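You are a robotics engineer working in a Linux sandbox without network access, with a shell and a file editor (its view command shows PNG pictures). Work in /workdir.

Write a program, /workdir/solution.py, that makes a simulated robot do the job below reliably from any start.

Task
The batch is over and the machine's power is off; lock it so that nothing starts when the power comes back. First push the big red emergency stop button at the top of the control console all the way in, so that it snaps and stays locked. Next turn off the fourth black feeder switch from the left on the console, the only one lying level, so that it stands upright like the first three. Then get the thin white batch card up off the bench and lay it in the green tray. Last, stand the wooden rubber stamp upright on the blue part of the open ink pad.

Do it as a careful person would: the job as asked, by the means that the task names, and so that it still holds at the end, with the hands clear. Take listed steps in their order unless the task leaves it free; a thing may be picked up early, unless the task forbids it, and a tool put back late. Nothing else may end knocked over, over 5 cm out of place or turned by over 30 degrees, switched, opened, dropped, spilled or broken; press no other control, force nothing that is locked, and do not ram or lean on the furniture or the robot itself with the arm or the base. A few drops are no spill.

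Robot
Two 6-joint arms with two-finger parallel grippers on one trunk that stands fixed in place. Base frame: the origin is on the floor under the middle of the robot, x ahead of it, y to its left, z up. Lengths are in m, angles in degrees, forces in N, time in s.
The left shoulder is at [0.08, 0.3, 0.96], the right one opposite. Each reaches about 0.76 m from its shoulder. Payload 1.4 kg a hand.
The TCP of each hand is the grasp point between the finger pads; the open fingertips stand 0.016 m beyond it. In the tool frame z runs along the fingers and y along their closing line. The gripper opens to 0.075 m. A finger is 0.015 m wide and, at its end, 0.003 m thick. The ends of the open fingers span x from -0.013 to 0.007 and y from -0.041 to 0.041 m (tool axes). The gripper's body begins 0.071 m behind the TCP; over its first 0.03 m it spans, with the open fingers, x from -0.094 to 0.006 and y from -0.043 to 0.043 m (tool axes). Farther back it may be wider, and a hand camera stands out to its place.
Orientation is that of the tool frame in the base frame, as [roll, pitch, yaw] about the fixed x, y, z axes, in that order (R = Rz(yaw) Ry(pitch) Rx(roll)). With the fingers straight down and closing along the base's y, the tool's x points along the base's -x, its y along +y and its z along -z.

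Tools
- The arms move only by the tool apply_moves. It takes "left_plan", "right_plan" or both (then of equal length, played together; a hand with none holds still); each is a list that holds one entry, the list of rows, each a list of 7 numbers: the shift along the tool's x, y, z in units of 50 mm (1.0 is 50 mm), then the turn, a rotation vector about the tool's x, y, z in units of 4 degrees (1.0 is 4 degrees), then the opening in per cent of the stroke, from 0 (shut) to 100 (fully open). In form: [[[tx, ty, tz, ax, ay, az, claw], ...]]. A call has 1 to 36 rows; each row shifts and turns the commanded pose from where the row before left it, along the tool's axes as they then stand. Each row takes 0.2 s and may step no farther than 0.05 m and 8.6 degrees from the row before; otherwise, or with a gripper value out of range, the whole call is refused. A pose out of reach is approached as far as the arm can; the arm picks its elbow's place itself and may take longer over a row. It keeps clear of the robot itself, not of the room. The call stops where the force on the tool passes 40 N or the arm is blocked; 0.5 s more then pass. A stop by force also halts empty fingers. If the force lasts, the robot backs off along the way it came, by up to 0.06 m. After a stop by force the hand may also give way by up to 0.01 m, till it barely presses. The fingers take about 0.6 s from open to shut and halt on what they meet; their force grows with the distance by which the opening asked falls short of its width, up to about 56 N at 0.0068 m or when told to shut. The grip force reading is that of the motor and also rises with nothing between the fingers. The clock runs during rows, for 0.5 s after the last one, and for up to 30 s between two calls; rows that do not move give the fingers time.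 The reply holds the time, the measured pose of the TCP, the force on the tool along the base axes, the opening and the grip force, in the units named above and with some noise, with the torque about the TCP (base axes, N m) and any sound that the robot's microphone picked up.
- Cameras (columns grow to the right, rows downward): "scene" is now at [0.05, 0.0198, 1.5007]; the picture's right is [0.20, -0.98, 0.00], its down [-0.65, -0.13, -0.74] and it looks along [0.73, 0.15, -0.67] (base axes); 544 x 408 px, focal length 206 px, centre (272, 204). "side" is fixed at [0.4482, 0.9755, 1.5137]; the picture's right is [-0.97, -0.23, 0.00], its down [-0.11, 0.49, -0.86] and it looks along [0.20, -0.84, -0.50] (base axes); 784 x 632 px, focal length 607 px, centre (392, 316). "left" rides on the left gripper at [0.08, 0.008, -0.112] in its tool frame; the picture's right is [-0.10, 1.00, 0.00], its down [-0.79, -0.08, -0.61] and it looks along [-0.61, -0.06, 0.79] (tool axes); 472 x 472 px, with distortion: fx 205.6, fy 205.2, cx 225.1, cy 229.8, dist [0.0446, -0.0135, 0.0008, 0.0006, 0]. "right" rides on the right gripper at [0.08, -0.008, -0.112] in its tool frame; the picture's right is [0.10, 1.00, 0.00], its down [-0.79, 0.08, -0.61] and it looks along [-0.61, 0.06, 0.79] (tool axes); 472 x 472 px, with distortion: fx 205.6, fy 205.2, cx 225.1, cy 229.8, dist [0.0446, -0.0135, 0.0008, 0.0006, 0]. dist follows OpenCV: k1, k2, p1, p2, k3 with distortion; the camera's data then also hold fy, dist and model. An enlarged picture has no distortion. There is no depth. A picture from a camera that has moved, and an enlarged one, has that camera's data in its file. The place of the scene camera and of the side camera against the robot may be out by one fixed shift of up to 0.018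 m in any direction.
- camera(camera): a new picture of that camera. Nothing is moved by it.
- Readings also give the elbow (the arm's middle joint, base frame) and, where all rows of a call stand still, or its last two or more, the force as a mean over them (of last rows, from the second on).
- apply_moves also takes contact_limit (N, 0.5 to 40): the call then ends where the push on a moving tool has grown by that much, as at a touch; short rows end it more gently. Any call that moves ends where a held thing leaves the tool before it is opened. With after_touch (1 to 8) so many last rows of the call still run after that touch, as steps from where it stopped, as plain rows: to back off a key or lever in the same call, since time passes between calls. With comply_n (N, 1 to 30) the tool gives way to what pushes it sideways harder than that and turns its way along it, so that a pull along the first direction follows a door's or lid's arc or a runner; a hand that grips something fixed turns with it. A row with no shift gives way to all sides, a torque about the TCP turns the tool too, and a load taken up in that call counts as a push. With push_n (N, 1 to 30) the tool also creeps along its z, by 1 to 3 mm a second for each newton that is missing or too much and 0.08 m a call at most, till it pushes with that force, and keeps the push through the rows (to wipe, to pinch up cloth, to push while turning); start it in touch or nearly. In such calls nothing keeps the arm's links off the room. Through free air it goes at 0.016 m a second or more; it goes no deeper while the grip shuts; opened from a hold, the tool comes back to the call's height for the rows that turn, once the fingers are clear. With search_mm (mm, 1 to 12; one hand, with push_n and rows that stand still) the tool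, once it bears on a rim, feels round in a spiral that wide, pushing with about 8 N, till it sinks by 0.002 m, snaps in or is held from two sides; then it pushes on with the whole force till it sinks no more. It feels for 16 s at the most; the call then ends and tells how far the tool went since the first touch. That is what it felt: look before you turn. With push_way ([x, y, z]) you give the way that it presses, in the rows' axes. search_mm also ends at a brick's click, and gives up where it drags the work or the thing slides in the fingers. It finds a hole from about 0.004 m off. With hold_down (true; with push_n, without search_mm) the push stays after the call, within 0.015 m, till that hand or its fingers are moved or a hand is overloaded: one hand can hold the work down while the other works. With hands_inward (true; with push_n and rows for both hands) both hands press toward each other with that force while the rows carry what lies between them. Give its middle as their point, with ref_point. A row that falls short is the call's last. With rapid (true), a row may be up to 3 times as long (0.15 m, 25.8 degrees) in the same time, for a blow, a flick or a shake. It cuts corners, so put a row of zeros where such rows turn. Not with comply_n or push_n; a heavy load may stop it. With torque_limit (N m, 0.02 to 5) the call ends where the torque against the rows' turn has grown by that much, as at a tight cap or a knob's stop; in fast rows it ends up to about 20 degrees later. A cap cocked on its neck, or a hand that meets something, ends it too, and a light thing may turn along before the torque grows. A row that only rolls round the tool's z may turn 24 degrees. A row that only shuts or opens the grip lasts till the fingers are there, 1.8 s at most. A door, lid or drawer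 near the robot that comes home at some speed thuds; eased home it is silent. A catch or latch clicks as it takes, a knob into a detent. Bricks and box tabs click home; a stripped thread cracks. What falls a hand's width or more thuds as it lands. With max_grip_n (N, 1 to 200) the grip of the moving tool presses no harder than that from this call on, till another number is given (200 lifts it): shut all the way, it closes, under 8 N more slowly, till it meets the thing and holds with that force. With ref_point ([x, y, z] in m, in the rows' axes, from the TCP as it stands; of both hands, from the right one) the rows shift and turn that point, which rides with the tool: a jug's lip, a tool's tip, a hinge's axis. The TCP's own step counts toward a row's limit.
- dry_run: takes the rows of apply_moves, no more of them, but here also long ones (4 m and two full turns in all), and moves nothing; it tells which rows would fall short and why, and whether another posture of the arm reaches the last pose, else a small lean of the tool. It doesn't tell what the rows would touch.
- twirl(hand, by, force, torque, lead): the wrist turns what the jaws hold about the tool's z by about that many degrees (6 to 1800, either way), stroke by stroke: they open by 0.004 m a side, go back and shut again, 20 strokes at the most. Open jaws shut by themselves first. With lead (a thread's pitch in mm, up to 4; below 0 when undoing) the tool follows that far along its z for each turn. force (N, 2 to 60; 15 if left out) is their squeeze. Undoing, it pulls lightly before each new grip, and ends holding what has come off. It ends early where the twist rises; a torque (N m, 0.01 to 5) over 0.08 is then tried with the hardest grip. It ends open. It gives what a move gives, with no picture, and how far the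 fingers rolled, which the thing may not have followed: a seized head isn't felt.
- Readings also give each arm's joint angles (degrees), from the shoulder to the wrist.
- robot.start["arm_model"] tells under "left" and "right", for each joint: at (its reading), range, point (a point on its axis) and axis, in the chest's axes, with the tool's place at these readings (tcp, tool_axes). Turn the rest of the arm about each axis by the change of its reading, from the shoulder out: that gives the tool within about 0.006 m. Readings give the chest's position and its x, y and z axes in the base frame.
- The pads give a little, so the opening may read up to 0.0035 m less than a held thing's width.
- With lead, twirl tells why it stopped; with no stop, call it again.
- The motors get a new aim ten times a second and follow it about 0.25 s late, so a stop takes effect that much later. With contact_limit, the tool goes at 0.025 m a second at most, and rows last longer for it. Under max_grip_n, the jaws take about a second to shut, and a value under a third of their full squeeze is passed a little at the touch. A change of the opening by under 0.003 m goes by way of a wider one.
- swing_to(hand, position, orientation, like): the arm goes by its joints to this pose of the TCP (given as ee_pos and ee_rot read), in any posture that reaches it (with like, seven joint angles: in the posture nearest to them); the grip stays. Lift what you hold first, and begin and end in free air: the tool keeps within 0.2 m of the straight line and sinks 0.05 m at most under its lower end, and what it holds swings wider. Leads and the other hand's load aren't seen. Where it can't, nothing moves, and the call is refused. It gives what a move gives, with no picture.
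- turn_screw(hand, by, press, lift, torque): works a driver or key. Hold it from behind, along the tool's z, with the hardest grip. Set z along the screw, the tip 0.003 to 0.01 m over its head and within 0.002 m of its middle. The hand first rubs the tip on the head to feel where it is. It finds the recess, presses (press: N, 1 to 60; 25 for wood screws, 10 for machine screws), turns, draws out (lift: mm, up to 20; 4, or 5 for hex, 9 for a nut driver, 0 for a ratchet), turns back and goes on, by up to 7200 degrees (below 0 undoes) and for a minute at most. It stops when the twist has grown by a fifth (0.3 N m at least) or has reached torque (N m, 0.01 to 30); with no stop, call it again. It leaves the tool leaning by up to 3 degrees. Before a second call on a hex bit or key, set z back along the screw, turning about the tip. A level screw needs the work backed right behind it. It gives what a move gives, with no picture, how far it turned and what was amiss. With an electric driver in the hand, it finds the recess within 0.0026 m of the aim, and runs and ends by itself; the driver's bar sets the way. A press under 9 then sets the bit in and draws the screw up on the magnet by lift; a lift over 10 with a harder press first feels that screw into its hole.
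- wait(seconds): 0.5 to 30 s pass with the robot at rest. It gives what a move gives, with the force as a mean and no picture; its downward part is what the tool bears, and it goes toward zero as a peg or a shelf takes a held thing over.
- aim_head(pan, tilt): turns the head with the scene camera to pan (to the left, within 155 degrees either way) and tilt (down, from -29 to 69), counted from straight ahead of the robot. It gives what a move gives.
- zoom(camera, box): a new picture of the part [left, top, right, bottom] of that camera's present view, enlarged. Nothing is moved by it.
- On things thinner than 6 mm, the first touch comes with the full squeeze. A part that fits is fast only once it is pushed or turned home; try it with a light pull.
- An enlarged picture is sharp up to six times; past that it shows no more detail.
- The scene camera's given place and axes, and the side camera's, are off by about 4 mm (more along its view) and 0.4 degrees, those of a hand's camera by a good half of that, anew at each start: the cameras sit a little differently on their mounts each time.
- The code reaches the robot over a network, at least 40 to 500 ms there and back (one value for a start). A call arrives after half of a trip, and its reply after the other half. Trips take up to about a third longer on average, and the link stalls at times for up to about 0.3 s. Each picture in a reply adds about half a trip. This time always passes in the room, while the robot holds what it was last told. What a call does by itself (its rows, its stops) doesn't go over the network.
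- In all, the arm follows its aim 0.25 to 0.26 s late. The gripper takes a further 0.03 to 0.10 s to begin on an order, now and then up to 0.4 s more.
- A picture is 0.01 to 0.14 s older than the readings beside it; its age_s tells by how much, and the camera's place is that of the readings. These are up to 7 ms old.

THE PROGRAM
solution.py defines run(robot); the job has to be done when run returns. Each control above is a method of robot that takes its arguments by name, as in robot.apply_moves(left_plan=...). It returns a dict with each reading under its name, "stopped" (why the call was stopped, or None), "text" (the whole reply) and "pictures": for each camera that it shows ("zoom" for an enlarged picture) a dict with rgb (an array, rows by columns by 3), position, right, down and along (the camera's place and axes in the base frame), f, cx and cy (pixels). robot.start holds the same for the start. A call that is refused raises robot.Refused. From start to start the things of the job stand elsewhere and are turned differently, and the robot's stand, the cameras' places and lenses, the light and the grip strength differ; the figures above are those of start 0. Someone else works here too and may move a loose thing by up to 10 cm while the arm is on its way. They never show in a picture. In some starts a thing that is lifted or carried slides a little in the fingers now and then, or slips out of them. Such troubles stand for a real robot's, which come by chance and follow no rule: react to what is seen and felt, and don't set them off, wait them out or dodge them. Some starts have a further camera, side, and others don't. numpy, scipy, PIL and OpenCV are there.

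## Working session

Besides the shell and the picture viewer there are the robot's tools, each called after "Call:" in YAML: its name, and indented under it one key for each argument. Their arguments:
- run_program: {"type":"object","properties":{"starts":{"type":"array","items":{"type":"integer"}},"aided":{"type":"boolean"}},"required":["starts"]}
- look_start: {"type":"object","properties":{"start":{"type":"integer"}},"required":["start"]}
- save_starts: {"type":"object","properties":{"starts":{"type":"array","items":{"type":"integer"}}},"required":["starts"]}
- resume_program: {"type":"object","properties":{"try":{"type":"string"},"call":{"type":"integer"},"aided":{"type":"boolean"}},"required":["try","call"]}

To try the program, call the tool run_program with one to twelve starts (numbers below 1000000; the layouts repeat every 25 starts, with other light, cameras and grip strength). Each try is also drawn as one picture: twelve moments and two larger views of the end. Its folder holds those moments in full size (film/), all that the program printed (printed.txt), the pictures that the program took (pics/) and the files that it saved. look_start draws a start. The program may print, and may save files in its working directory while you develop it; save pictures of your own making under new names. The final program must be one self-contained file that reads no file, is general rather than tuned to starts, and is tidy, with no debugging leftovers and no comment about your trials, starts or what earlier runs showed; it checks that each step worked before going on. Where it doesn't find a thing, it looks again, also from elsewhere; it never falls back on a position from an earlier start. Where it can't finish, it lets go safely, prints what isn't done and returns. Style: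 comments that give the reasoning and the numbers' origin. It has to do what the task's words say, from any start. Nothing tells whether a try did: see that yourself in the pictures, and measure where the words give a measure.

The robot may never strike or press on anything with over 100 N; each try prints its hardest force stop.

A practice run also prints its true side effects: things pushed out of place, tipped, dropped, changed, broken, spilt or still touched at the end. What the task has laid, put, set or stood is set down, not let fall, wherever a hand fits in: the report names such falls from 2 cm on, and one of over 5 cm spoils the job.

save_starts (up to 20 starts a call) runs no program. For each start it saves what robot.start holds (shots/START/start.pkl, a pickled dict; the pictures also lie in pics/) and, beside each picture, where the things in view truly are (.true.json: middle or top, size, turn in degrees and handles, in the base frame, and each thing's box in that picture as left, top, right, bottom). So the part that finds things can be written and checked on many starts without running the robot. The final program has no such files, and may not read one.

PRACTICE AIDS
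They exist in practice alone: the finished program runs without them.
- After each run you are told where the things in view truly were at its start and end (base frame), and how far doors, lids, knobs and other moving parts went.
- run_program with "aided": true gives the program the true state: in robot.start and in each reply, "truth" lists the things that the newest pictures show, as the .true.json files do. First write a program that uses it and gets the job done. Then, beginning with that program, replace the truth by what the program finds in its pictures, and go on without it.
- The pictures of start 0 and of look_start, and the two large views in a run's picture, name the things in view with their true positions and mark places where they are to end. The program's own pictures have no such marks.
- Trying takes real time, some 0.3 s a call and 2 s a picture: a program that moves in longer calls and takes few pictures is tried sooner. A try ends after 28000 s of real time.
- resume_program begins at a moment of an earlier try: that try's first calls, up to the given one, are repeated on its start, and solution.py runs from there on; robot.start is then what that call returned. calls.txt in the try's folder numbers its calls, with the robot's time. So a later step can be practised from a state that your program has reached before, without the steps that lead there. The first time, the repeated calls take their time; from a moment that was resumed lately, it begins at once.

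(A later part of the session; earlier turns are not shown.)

```bash
cd /workdir && cat src/f_console.py; cat dev/env.py dev/debug.py dev/build.sh dev/ev.sh dev/p1.py dev/p2.py
```

```text
# ---------------------------------------------------------------------------- the console's steps

def fingertips_at(point, axes):
    return Pose(point, axes) * Pose(-FINGERTIP)


def cap_travel(view, console):
    """How far the stop is in: where its outline lies best on the edges of the red."""
    travels, scores = np.arange(-0.002, 0.0121, 0.0005), []
    for travel in travels:
        _, local, normals = outline(view, console, [cap_part(travel)])
        if len(local) < 8:
            raise Trouble("the emergency stop is hidden")
        off = find_edges(view, "red", view.project(console(local)), normals, 8)
        scores.append(np.nan_to_num(np.exp(-0.5 * (off / 1.5) ** 2)).mean())
    return travels[np.argmax(scores)]


def pointer_turn(view, console):
    """The fourth switch's turn: where its white pointer stands out most from the black bar."""
    turn, y, z = combinations(np.arange(-12, 103, 3), *[np.linspace(-0.001, 0.001, 3)] * 2)
    bars = console * Pose(np.column_stack([0 * y, y, z]) + [0, *FEEDERS[3]], rx(turn))
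    lines = box([-0.0242], (0, -0.0027, 0.0027), np.linspace(0.005, 0.012, 6))
    light = sample(view.balanced().mean(2), view.project(bars(lines))).reshape(-1, 3, 6)
    return turn[np.argmax((light[:, 0] - light[:, 1:].max(1)).mean(1))]


def read_console(room):
    """Measure both controls against the rest of the panel."""
    wide = room.clear_view()
    view = room.head_view(room.frame(wide, room.console(PANEL)))
    console = Fit(view, console_parts(room.pressed, room.switch_turn)[3:], room.console,
                  room.console, spread(0.005, 0.5)).pose
    view = room.head_view(room.frame(wide, console([[-0.04, -0.03, 0.03], [-0.03, 0.12, -0.18]])))
    room.pressed, room.switch_turn = cap_travel(view, console), pointer_turn(view, console)


def stop_is_in(room):
    read_console(room)
    return room.pressed > 0.6 * CAP_TRAVEL


def switch_is_off(room):
    read_console(room)
    return abs(room.switch_turn) < 12


def face_console(room, arm, goal, gaps, opening):
    """Close in on a pose at the panel in stages, calibrating the arm at each."""
    inward = room.console.R[:, 0]
    room.take(arm, goal.shifted(-gaps[0] * inward), opening)
    for gap in gaps:
        arm.line(goal.shifted(-gap * inward))
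        if not room.sight_console(arm):
            raise Trouble(f"the {arm.name} hand's camera does not make out the console")
    arm.settle(goal.shifted(-gaps[-1] * inward))


def push_stop(room):
    console = room.console
    inward = console.R[:, 0]
    # The stop is at the end of the arms' reach, which is longest with the hand tilted up.
    yaw, pitch, roll = combinations(range(-32, 33, 8), (0, -10, -20), range(-90, 91, 45))
    goals = fingertips_at(console([CAP_FACE, 0, 0]), console.R @ rz(yaw) @ ry(90 + pitch) @ rz(roll))
    stations = [goals.shifted(depth * inward) for depth in (-0.09, -0.025, 0.015)]
    # Rolled half way to the left, the camera takes in the most of the panel.
    merit = -np.hypot(yaw, pitch) / 80 - np.abs(roll + 45) / 400
    arm, i = room.choose("the emergency stop",
                         lambda arm: merit + room.rate(arm, stations, width=0, touching=True))
    face_console(room, arm, goals[i], (0.09, 0.025), 0.0)
    arm.line(goals[i], step=0.004, free=False)
    # It snaps in at about 20 N; going up in stages, the push ends soon after the click.
    for force in (6, 10, 14, 18, 23, 28, 34):
        ahead = min(force / 18, 1) * CAP_TRAVEL * inward
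        if arm.press(force * inward, ahead) or "click" in arm.reply["text"]:
            break
    arm.line(goals[i].shifted(-0.07 * inward))


def turn_switch(room):
    console, start = room.console, room.switch_turn
    inward = console.R[:, 0]

    def hold(turn, lean):
        """The fingers on both sides of the bar, 11 mm from the panel."""
        return fingertips_at(console([-0.011, *FEEDERS[3]]), console.R @ rx(turn) @ ry(90 + lean))

    leans = np.array([0, 8, 16, 24, -8])
    stations = [hold(turn, leans) for turn in np.linspace(start, -3, 5)]
    stations += [stations[0].shifted(-0.07 * inward), stations[-1].shifted(-0.05 * inward)]
    arm, i = room.choose("the feeder switch", lambda arm: room.rate(
        arm, stations, width=0.032, touching=True) - np.abs(leans) / 40)
    face_console(room, arm, hold(start, leans[i]), (0.07, 0.035), 0.032)
    arm.line(hold(start, leans[i]), step=0.005)
    arm.settle(hold(start, leans[i]))
    arm.grip(0, max_grip_n=30)
    # The hand trails by a few degrees, so this ends at the switch's stop without forcing it.
    arm.follow([arm.solve(hold(turn, leans[i])) for turn in np.linspace(start, -3, 27)[1:]],
               free=False)
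    arm.grip(0.032)
    arm.line(arm.pose.shifted(-0.05 * inward))


import sys,glob,json,pickle,os
src=''.join(open(f).read() for f in sorted(glob.glob('/workdir/src/*.py')))
exec(compile(src,'src','exec'))
np.set_printoptions(precision=4,suppress=True,linewidth=170)
from PIL import Image
def load(path):
    d=json.load(open(path.replace('.png','.json')));d['rgb']=np.array(Image.open(path).convert('RGB'));return d
def true(s):
    T={}
    for f in glob.glob(f'/workdir/shots/{s%25}/pics/*.true.json'):
        for t in json.load(open(f))['things']:
            T[t['name']+('_top' if 'top' in t else '')]=t
    e=T['emergency stop'];n=np.array(e['axis']);n=n/np.linalg.norm(n)
    o={'console':Pose(np.array(e['centre'])+0.03*n,rz(np.degrees(np.arctan2(n[1],n[0]))))}
    for k,name in (('card','index card'),('tray','passed tray'),('stamp','rubber stamp'),('pad','ink pad_top')):
        t=T[name];c=t.get('centre',t.get('top'));o[k]=Pose([c[0],c[1],0.88],rz(t['yaw']))
    return o
def rect(v,pose,x0,x1,y0,y1,res,z=0):
    X,Y=np.meshgrid(np.arange(x0,x1,res*np.sign(x1-x0)),np.arange(y0,y1,res*np.sign(y1-y0)))
    P=np.stack([X,Y,np.full(X.shape,z)],-1)
    uv=v.project(pose(P)).astype(np.float32)
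    return cv2.remap(v.rgb,uv[...,0],uv[...,1],cv2.INTER_CUBIC)
def save(im,f='/workdir/pics/m.png'): cv2.imwrite(f,im[...,::-1])
def grid(ims,cols):
    h=max(i.shape[0] for i in ims);w=max(i.shape[1] for i in ims)
    W=np.zeros((h*((len(ims)+cols-1)//cols),w*cols,3),np.uint8)
    for k,i in enumerate(ims): W[k//cols*h:k//cols*h+i.shape[0],k%cols*w:k%cols*w+i.shape[1]]=i
    return W
def logs(pats=('005','006')):
    for p in pats:
        for f in sorted(glob.glob(f'/workdir/runs/{p}_*/log.pkl')):
            yield int(f.split('start')[1].split('/')[0].split('_')[0]),pickle.load(open(f,'rb'))
class Fake:
    def __init__(s,start): s.start=pickle.load(open(f'/workdir/shots/{start%25}/start.pkl','rb'))
def fake_room(s):
    room=Room(Fake(s));t=true(s);room.console=t.pop('console');room.things=t
    for a in room.arms: a.read_joints=PARKED.copy()
    return room


# ======== development only: tracing ========
import pickle as _pickle, time as _time
np.set_printoptions(precision=4, suppress=True, linewidth=200)
_trace = open('trace.txt', 'w')
_views = []; _moves = []
def T(*a): print(*a, file=_trace, flush=True)
def _wrap_read():
    old = Arm.send
    def send(self, aims, **o):
        import sys
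        f = sys._getframe(1); names = []
        while f and len(names) < 4:
            if f.f_code.co_name not in ('send', 'follow', 'run', '<module>'): names.append(f.f_code.co_name)
            f = f.f_back
        r = old(self, aims, **o)
        extra = [l[:400] for l in self.reply['text'].split('\n') if not l.startswith(('t:', 'left_', 'right_', 'chest', 'head', 'left joints allow', 'right joints allow', 'truth', 'stops so far'))]
        T('%6.1f' % self.reply['t'], self.name[0], '<'.join(names[:3]), len(aims), 'p', self.pose.p, 'lag', ((aims[-1].p - self.reading.p) * 1000).round(0), 'F', self.force.round(0), 'tq', self.reply[self.name + '_torque'], 'w', self.width, self.reply[self.name + '_finger_force'], o or '', extra or '')
        return r
    Arm.send = send
    oldl = Arm.learn
    def learn(self, fit, truly, sigma):
        before = self.pose; r = oldl(self, fit, truly, sigma); d = self.pose.minus(before); e = r.minus(truly)
        T('   learn agree %.2f n %d' % (fit.agree, fit.count), 'tool moved', (d[:3] * 1000).round(1), np.degrees(d[3:]).round(1), 'left', (e[:3] * 1000).round(1), np.degrees(e[3:]).round(1), 'err', self.errors[:6].round(1), (self.errors[6:] * 1000).round(0))
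        return r
    Arm.learn = learn
    oldsu = Arm.surprise
    def surprise(self, fit, truly, sigma):
        r = oldsu(self, fit, truly, sigma); d = fit.pose.minus(truly); T('   surprise %.1f' % r, (d[:3] * 1000).round(1), np.degrees(d[3:]).round(1)); return r
    Arm.surprise = surprise
    oldn = Room.note
    def note(self, kind, pose, *a, **k):
        r = oldn(self, kind, pose, *a, **k); c = self.console.inverse() * r
        T('   note', kind, r.p, round(r.yaw), 'console frame', c.p[:2], round(c.yaw)); return r
    Room.note = note
    olds = search
    def s2(view, kind, *a):
        r = olds(view, kind, *a); T('   search', kind, 'f %d' % view.f[0], 'score %.2f' % r[0], r[1] and r[1].p, r[1] and round(r[1].yaw)); return r
    globals()['search'] = s2
    oldf = Fit.__init__
    def finit(self, view, parts, *a, **k):
        oldf(self, view, parts, *a, **k)
        T('   fit #%d' % len(_views), parts[0][0], 'agree %.2f n %d' % (self.agree, self.count))
        im = view.rgb.copy(); im[view.hidden] = im[view.hidden] // 2 + np.array([0, 0, 60], np.uint8)
        if len(self.part) >= 12:
            for u, c in zip(view.project(self.pose(self.local)), self.close): cv2.circle(im, tuple(int(x) for x in np.round(u)), 1, (255, 0, 255) if c else (255, 255, 0), -1)
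        cv2.imwrite('fit%02d.jpg' % len(_views), im[..., ::-1]); _views.append(0)
    Fit.__init__ = finit
    oldb = Room.choose
    def b2(self, what, rating_of, arms=None):
        got = {}
        def f(arm): got[arm.name] = np.asarray(rating_of(arm)); return got[arm.name]
        try: r = oldb(self, what, f, arms)
        finally: T('   choose', what, {k: (int(np.isfinite(v).sum()), len(v), round(float(v.max()), 2) if len(v) else None) for k, v in got.items()})
        return r
    Room.choose = b2
    oldfo = Arm.follow
    def follow(self, path, free=True, **o):
        q0 = self.read_joints.copy(); d0 = self.droop.copy(); r = oldfo(self, path, free, **o)
        _moves.append((self.name, free, r, q0, np.asarray(path)[-1] - self.errors[:6], self.backward(self.aim), self.read_joints.copy(), self.way.copy(), d0, self.aim_known)); _pickle.dump(_moves, open('moves.pkl', 'wb'))
        return r
    Arm.follow = follow
    oldp = Arm.press
    def press(self, force, ahead):
        return oldp(self, force, ahead); q = self.read_joints
        J = np.array([self.forward(q + 1e-3 * e).minus(self.forward(q)) for e in np.eye(6)]) / np.radians(1e-3)
        T('   press', force.round(0), 'jlag', (self.backward(self.aim) - q).round(2), 'tau', (-J @ np.r_[self.force, self.reply[self.name + '_torque']]).round(2), 'q', q.round(0)); return r
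    Arm.press = press
    oldt = Trouble.__init__
    def tinit(self, *a): T('!! Trouble', *a); oldt(self, *a)
    Trouble.__init__ = tinit
_wrap_read()
def _wrap_more():
    g = globals()
    def w(name, show):
        old = g[name]
        def f(*a, **k):
            r = old(*a, **k); T('   ==', name, show(r, *a)); return r
        g[name] = f
    w('flatten_card', lambda r, *a: '')
    oldfa = Room.find_again
    def fa(self, arm, kind):
        r = oldfa(self, arm, kind)
        tr = {t['name'] + ('_top' if 'top' in t else ''): t for t in self.robot.camera(camera='scene').get('truth', []) + self.robot.camera(camera=arm.name).get('truth', [])} if 'truth' in self.robot.start else {}
        if kind == 'tray' and 'index card' in tr and 'passed tray' in tr:
            est = arm.pose(arm.load[:, :3].mean(0)); t = self.things['tray']; c = tr['index card']; ax = arm.pose.R @ (arm.load[-1, :3] - arm.load[2, :3])
            err = (np.array(c['centre']) - tr['passed tray']['centre'] + [0, 0, 0.02]) - (est - t.p)
            T('   == card err (tool)', (err @ arm.pose.R * 1000).round(1), 'world', (err * 1000).round(1), 'yaw', round(wrap(c['yaw'] - heading(ax), 180)))
        return r
    Room.find_again = fa
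    w('stamp_in_hand', lambda r, arm, held: r and ((r.minus(held)[:3] * 1000).round(1), np.degrees(r.minus(held)[3:]).round(1)))
    w('best_turn', lambda r, *a: (r[0], r[2] and r[2].turn))
    w('stamp_move', lambda r, *a: (round(r[0], 2), r[1] and r[1].name, r[2] and r[2].R[:, 2]))
    oldlw = lay_way
    def lw(room, arm, held):
        r = oldlw(room, arm, held)
        if len(arm.load) and r[1] is not None:
            c = room.things['tray'].inverse() * r[2] * held; T('   == lay %.2f' % r[0], 'card', (c.p * 1000).round(0), 'tilt %.0f' % np.degrees(np.arccos(abs(c.R[2, 2]))), 'goal', r[2].p)
        return r
    g['lay_way'] = lw
    oldpc = pinch_card
    def pc(room, arm, P, i):
        T('   == pinch', arm.name, 'angle', P.angle[i], 'pitch', P.pitch[i], 'roll', P.roll[i], 'bite', P.bite[i].round(3), 'turn', P.turn, 'inset %.3f' % room.inset(P.card.p), 'rating %.2f' % P.rating[arm][i]); return oldpc(room, arm, P, i)
    g['pinch_card'] = pc
    olds = Room.set_down
    def sd(self, arm, poses, opening):
        T('   == set_down', poses[0].p, 'tool z', poses[0].R[:, 2]); return olds(self, arm, poses, opening)
    Room.set_down = sd
_wrap_more()
def TRUTH(room, label, names=('index card',), zoom=None):
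    r = room.robot.camera(camera='scene')
    for t in r.get('truth', []):
        if t['name'] in names: T('   TRUTH', label, {k: v for k, v in t.items() if k in ('name', 'centre', 'size', 'yaw', 'tilt', 'foot_top_z', 'top')})
def SHOT(room, label, point, size=0.13, cams=('scene', 'side')):
    for cam in cams:
        try:
            p = room.robot.start['pictures'].get(cam)
            if p is None: continue
            if cam == 'scene': p = picture(room.robot, cam)
            v = View(p); z = picture(room.robot, cam, Room.frame(v, point + size * BALL))
            cv2.imwrite('s_%s_%s.jpg' % (label, cam), np.asarray(z['rgb'])[..., ::-1])
        except room.robot.Refused as e: T('refused', e)
def HANDSHOT(arm, label):
    cv2.imwrite('s_%s_hand.jpg' % label, arm.view().rgb[..., ::-1])
#!/bin/bash
# build.sh [final | extra files...]
cd /workdir
if [ "$1" = final ]; then cat src/*.py > solution.py; else cat src/*.py dev/debug.py "$@" > solution.py; fi
python3 -m py_compile solution.py
#!/bin/bash
# events only
cd /workdir
grep -h -e '==' -e '!!' -e 'stopped' -e 'choose' -e thud $1/trace.txt | grep -v -e 'choose the em' -e 'choose the fe' | sed "s/ p \[.*\] w / w /; s/  */ /g; s/np.float64//g" | head -${2:-30} | cut -c1-${3:-200}
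exec(open('dev/env.py').read())
import time
for s in [int(a) for a in sys.argv[1:]] or range(25):
    room=fake_room(s);c=room.console;L=c.inverse()*room.things['card'];t0=time.time()
    lays=Lays(room);out=[]
    for turn in (0,-30,30,-60,60,90):
        best=(-99,'X')
        for dy in (0,-0.05,0.05):
            P=Pinches(room,c*Pose([BENCH_FRONT+CARD_INSET,L.p[1]+dy,BENCH_Z],L.R))
            for arm in room.arms:
                r=lays.after(P,arm,turn);i=r.argmax()
                if r[i]>best[0]:
                    held=pinch_pose(Pose(),P.angle[i]-turn,0,P.roll[i]).inverse();_,lp=lay_way(room,arm,held)
                    best=(r[i],'%s%d ph%d b%d h%d %.1f+%.1f'%(arm.name[0],dy*100,P.pitch[i],P.bite[i]*1000,((lp*held).p[2]-0.88)*1000,P.rating[arm][i],r[i]-P.rating[arm][i]))
        out.append('%d: %s'%(turn,best[1]))
    print(s,'%.0fs'%(time.time()-t0),' | '.join(out))
exec(open('dev/env.py').read())
import time
for s in range(25):
    room=fake_room(s);t0=time.time()
    r,arm,g,t=stamp_move(room,room.things['stamp'],*on_pad(room))
    print(s,'%.2fs'%(time.time()-t0),round(r,2),arm and (arm.name,round(np.degrees(np.arccos(g.R[2,2]))),round(wrap(t.yaw-room.things['stamp'].yaw)),round(wrap(t.yaw-room.things['pad'].yaw,180))),[[float(np.linalg.norm((room.things[k].p-a.base)[:2]).round(2)) for a in room.arms] for k in ('stamp','pad')])
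```

```bash
cd /workdir && dev/build.sh /dev/null && python3 dev/p2.py
```

```text
0 0.03s 1.38 ('left', 130, -58, 0) [[0.45, 0.68], [0.58, 0.91]]
1 0.04s 1.5 ('left', 140, 65, 0) [[0.42, 0.69], [0.53, 0.89]]
2 0.06s 1.62 ('right', 150, -36, 0) [[0.61, 0.42], [0.43, 0.51]]
3 0.04s 1.34 ('left', 130, -3, 0) [[0.62, 0.69], [0.35, 0.63]]
4 0.03s 1.38 ('left', 130, 10, 0) [[0.59, 0.85], [0.42, 0.95]]
5 0.03s 1.5 ('right', 140, 1, 0) [[0.78, 0.47], [0.49, 0.54]]
6 0.03s 1.38 ('right', 130, 17, 0) [[0.78, 0.53], [0.6, 0.59]]
7 0.03s 1.5 ('left', 140, 75, 0) [[0.56, 0.82], [0.36, 0.84]]
8 0.01s 1.27 ('right', 122, 93, 0) [[0.88, 0.62], [0.57, 0.59]]
9 0.01s 0.58 ('left', 115, -73, 0) [[0.65, 0.87], [0.56, 0.93]]
10 0.02s 1.27 ('left', 122, -65, 0) [[0.63, 0.78], [0.43, 0.67]]
11 0.03s 1.5 ('left', 140, -25, 0) [[0.48, 0.6], [0.53, 0.88]]
12 0.02s 1.27 ('left', 122, 109, 0) [[0.6, 0.72], [0.53, 0.87]]
13 0.03s 1.38 ('left', 130, 94, 0) [[0.57, 0.79], [0.32, 0.67]]
14 0.03s 1.38 ('right', 130, 94, 0) [[0.69, 0.58], [0.38, 0.54]]
15 0.01s 1.0 ('left', 122, 70, 0) [[0.65, 0.82], [0.42, 0.55]]
16 0.03s 1.27 ('left', 122, 48, 0) [[0.62, 0.69], [0.39, 0.67]]
17 0.02s 1.27 ('right', 122, 26, 0) [[0.83, 0.64], [0.6, 0.52]]
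18 0.03s 1.38 ('left', 130, 44, 0) [[0.6, 0.75], [0.5, 0.82]]
19 0.03s 1.38 ('left', 130, 14, 0) [[0.59, 0.79], [0.56, 0.89]]
20 0.04s 1.75 ('left', 160, -46, 0) [[0.46, 0.57], [0.31, 0.58]]
21 0.03s 1.38 ('left', 130, 84, 0) [[0.61, 0.71], [0.47, 0.89]]
22 0.01s 0.63 ('left', 115, 41, 0) [[0.69, 0.67], [0.49, 0.71]]
23 0.01s 1.27 ('left', 122, 118, 0) [[0.55, 0.72], [0.61, 0.96]]
24 0.03s 1.38 ('left', 130, 101, 0) [[0.58, 0.72], [0.45, 0.83]]
```

Call:
run_program:
  starts: [0,4]

```text
start 0: the program ran to its end; ended at 343 s after 186 calls; force stops 0; side effects: none; picture: runs/020_start0/film.png
truly, at the start (base frame, m): emergency stop middle [0.788, 0.32, 1.175], slid to 0.0 (shut 0.0, open 0.008); end cap feeder switch middle [0.807, 0.417, 1.015], turned to 90.0 degrees (shut 0.0, open 90.0); index card middle [0.438, 0.402, 0.88], turned -113.0 degrees; passed tray middle [0.617, 0.009, 0.9], turned 137.0 degrees; rubber stamp middle [0.504, 0.218, 0.919], turned 67.0 degrees; ink pad top [0.628, 0.415, 0.894], turned 9.0 degrees; tools drawer middle [0.581, 0.32, 0.766], slid to 0.0 (shut 0.0, open 0.4); ink pad middle [0.622, 0.451, 0.888], turned 9.0 degrees; keys drawer middle [0.581, 0.32, 0.651], slid to 0.0 (shut 0.0, open 0.4); kitchen scale middle [0.7, -0.36, 0.889], turned -90.0 degrees
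truly, at the end (base frame, m): emergency stop middle [0.796, 0.32, 1.175], slid to 0.008 (shut 0.0, open 0.008); end cap feeder switch middle [0.807, 0.417, 1.015], turned to -0.0 degrees (shut 0.0, open 90.0); index card middle [0.613, 0.001, 0.883], turned 142.0 degrees; passed tray middle [0.617, 0.009, 0.9], turned 137.0 degrees; rubber stamp middle [0.623, 0.42, 0.933], turned 11.0 degrees; ink pad top [0.628, 0.415, 0.894], turned 9.0 degrees
truly, parts that move: emergency stop slides from 0 (shut) to 8 (open) mm: 0 at the start, 0 to 8 on the way, 8 at the end; end cap feeder switch turns from 0 (shut) to 90 (open) degrees: 90 at the start, -0 to 90 on the way, -0 at the end; tools drawer slides from 0 (shut) to 400 (open) mm: 0 at the start, 0 to 0 on the way, 0 at the end; keys drawer slides from 0 (shut) to 400 (open) mm: 0 at the start, 0 to 0 on the way, 0 at the end; index button slides from 0 (shut) to 4 (open) mm: -0 at the start, -0 to -0 on the way, -0 at the end; slides button slides from 0 (shut) to 4 (open) mm: -0 at the start, -0 to -0 on the way, -0 at the end; feed rate knob turns from -120 (shut) to 120 (open) degrees: 0 at the start, 0 to 0 on the way, 0 at the end; valve body feeder switch turns from 0 (shut) to 90 (open) degrees: 0 at the start, 0 to 0 on the way, 0 at the end
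Looking again: the left hand does not find the card where it was
Looking again: the left hand does not find the stamp where it was
All four steps are done.

start 4: the program ran to its end; ended at 238 s after 143 calls; force stops 0; side effects: none; picture: runs/020_start4/film.png
truly, at the start (base frame, m): emergency stop middle [0.738, 0.32, 1.175], slid to 0.0 (shut 0.0, open 0.008); end cap feeder switch middle [0.757, 0.417, 1.015], turned to 90.0 degrees (shut 0.0, open 90.0); index card middle [0.385, 0.259, 0.88], turned 179.0 degrees; passed tray middle [0.463, 0.008, 0.9], turned 165.0 degrees; rubber stamp middle [0.646, 0.319, 0.919], turned -138.0 degrees; ink pad top [0.357, 0.6, 0.894], turned -128.0 degrees; ink pad middle [0.385, 0.578, 0.888], turned -128.0 degrees; kitchen scale tare button middle [0.564, -0.415, 0.899], slid to -0.0 (shut 0.0, open 0.002); tools drawer middle [0.531, 0.32, 0.766], slid to 0.0 (shut 0.0, open 0.4); kitchen scale middle [0.65, -0.36, 0.889], turned -90.0 degrees; left cupboard door middle [0.319, -0.573, 0.466], turned to 0.0 degrees (shut 0.0, open 110.0)
truly, at the end (base frame, m): emergency stop middle [0.746, 0.32, 1.175], slid to 0.008 (shut 0.0, open 0.008); end cap feeder switch middle [0.757, 0.417, 1.015], turned to -0.0 degrees (shut 0.0, open 90.0); index card middle [0.474, 0.014, 0.883], turned 159.0 degrees; passed tray middle [0.463, 0.008, 0.9], turned 165.0 degrees; rubber stamp middle [0.351, 0.602, 0.933], turned -131.0 degrees; ink pad top [0.357, 0.6, 0.894], turned -128.0 degrees; ink pad middle [0.385, 0.578, 0.888], turned -128.0 degrees
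truly, parts that move: emergency stop slides from 0 (shut) to 8 (open) mm: 0 at the start, 0 to 8 on the way, 8 at the end; end cap feeder switch turns from 0 (shut) to 90 (open) degrees: 90 at the start, -0 to 90 on the way, -0 at the end; kitchen scale tare button slides from 0 (shut) to 2 (open) mm: -0 at the start, -0 to -0 on the way, -0 at the end; tools drawer slides from 0 (shut) to 400 (open) mm: 0 at the start, 0 to 0 on the way, 0 at the end; left cupboard door turns from 0 (shut) to 110 (open) degrees: 0 at the start, 0 to 0 on the way, 0 at the end; index button slides from 0 (shut) to 4 (open) mm: -0 at the start, -0 to -0 on the way, -0 at the end; slides button slides from 0 (shut) to 4 (open) mm: -0 at the start, -0 to -0 on the way, -0 at the end; feed rate knob turns from -120 (shut) to 120 (open) degrees: 0 at the start, 0 to 0 on the way, 0 at the end
All four steps are done.
```

```bash
cd /workdir && dev/ev.sh runs/020_start0 40 200; echo; dev/ev.sh runs/020_start4 40 200; grep -n -B8 -A3 '!! Trouble' runs/020_start0/trace.txt | cut -c1-220 | grep -v '^[0-9]*- *[0-9.]* [lr] ' | head -50
```

```text
 choose the card {'left': (151, 195, 1.83), 'right': (0, 195, -inf)}
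!! Trouble the left hand does not find the card where it was
 choose the card {'left': (89, 195, 1.67), 'right': (0, 195, -inf)}
 == pinch left angle 140 pitch 18 roll -90 bite 0.022 turn 0 inset 0.018 rating 2.61
 == lay 0.08 card [-1. 10. 31.] tilt 40 goal [0.5885 0.0438 0.9313]
 == stamp_move ((1.38), 'left', array([ 0.133 , -0.7544, -0.6428]))
!! Trouble the left hand does not find the stamp where it was
 == stamp_move ((1.38), 'left', array([ 0.4132, 0.4924, -0.766 ]))
 choose the pad with the stamp {'left': (5, 10, 2.0)}
 == stamp_in_hand (array([-5. , -1.3, 5.4]), array([ 0.5, -3.9, -3.6]))
 == set_down [0.6134 0.4096 0.9494] tool z [ 0.5918 -0.0327 -0.8054]

 choose the card {'left': (163, 195, 1.88), 'right': (0, 195, -inf)}
 == pinch right angle -140 pitch 18 roll 90 bite 0.022 turn 0 inset 0.013 rating 1.98
 == lay 0.24 card [ -1. -10. 31.] tilt 40 goal [0.4304 0.0161 0.9319]
 == stamp_move ((1.38), 'left', array([ 0.7198, -0.262 , -0.6428]))
 choose the pad with the stamp {'left': (5, 10, 2.0)}
 == stamp_in_hand (array([-2. , 0.8, 2.1]), array([ 0.5, -2.5, -0.4]))
 == set_down [0.363 0.6079 0.948 ] tool z [ 0.7234 -0.1342 -0.6772]
89-   note card [0.4278 0.3989 0.8776] -114 console frame [-0.3814  0.082 ] -114
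91-   search card f 205 score 0.65 [0.4798 0.4789 0.8776] -114
92-   search card f 383 score 0.62 [0.4798 0.4789 0.8776] -114
93-   fit #20 pale agree 0.86 n 138
94-   surprise 19.6 [50.7 79.2  0.3] [-0.  -0.1  0.7]
95-   learn agree 0.86 n 138 tool moved [-0.2 -0.  -0.3] [-0.   0.1 -0. ] left [-0.2 -0.   0. ] [-0. -0. -0.] err [ 0.1  0.1  0.1  3.5 -0.7  1.8] [ 5.  0. -4.  0.  0.  0.]
96-   note card [0.4784 0.4781 0.8776] -113 console frame [-0.3307  0.1611] -113
97:!! Trouble the left hand does not find the card where it was
99-   search card f 206 score 0.62 [0.4797 0.4751 0.8776] -114
100-   search card f 1027 score 0.65 [0.4797 0.4751 0.8776] -114
--
237-   == stamp_move (np.float64(1.38), 'left', array([ 0.133 , -0.7544, -0.6428]))
239-   search stamp f 205 score 0.82 [0.4935 0.2204 0.8776] 70
240-   search stamp f 322 score 0.85 [0.4935 0.2164 0.8776] 70
241-   fit #46 wood agree 0.80 n 97
242-   surprise 3.8 [-0.   0.3 -3. ] [-0.9  0.4  9.6]
243-   learn agree 0.80 n 97 tool moved [-0.2  0.5  2.9] [ 0.5 -0.4  0.1] left [ 0.7  1.6 -0. ] [-0.4 -0.1  0.1] err [-0.4 -0.5  0.4  3.4 -0.4  2.1] [ 5.  0. -4.  0.  0. -0.]
244-   note stamp [0.4942 0.2163 0.8776] 72 console frame [-0.3154 -0.1008] 72
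245:!! Trouble the left hand does not find the stamp where it was
247-   search card f 206 score 0.39 [0.3197 0.2731 0.8776] 90
248-   search card f 1030 score 0.26 [0.3197 0.2731 0.8776] 90
```

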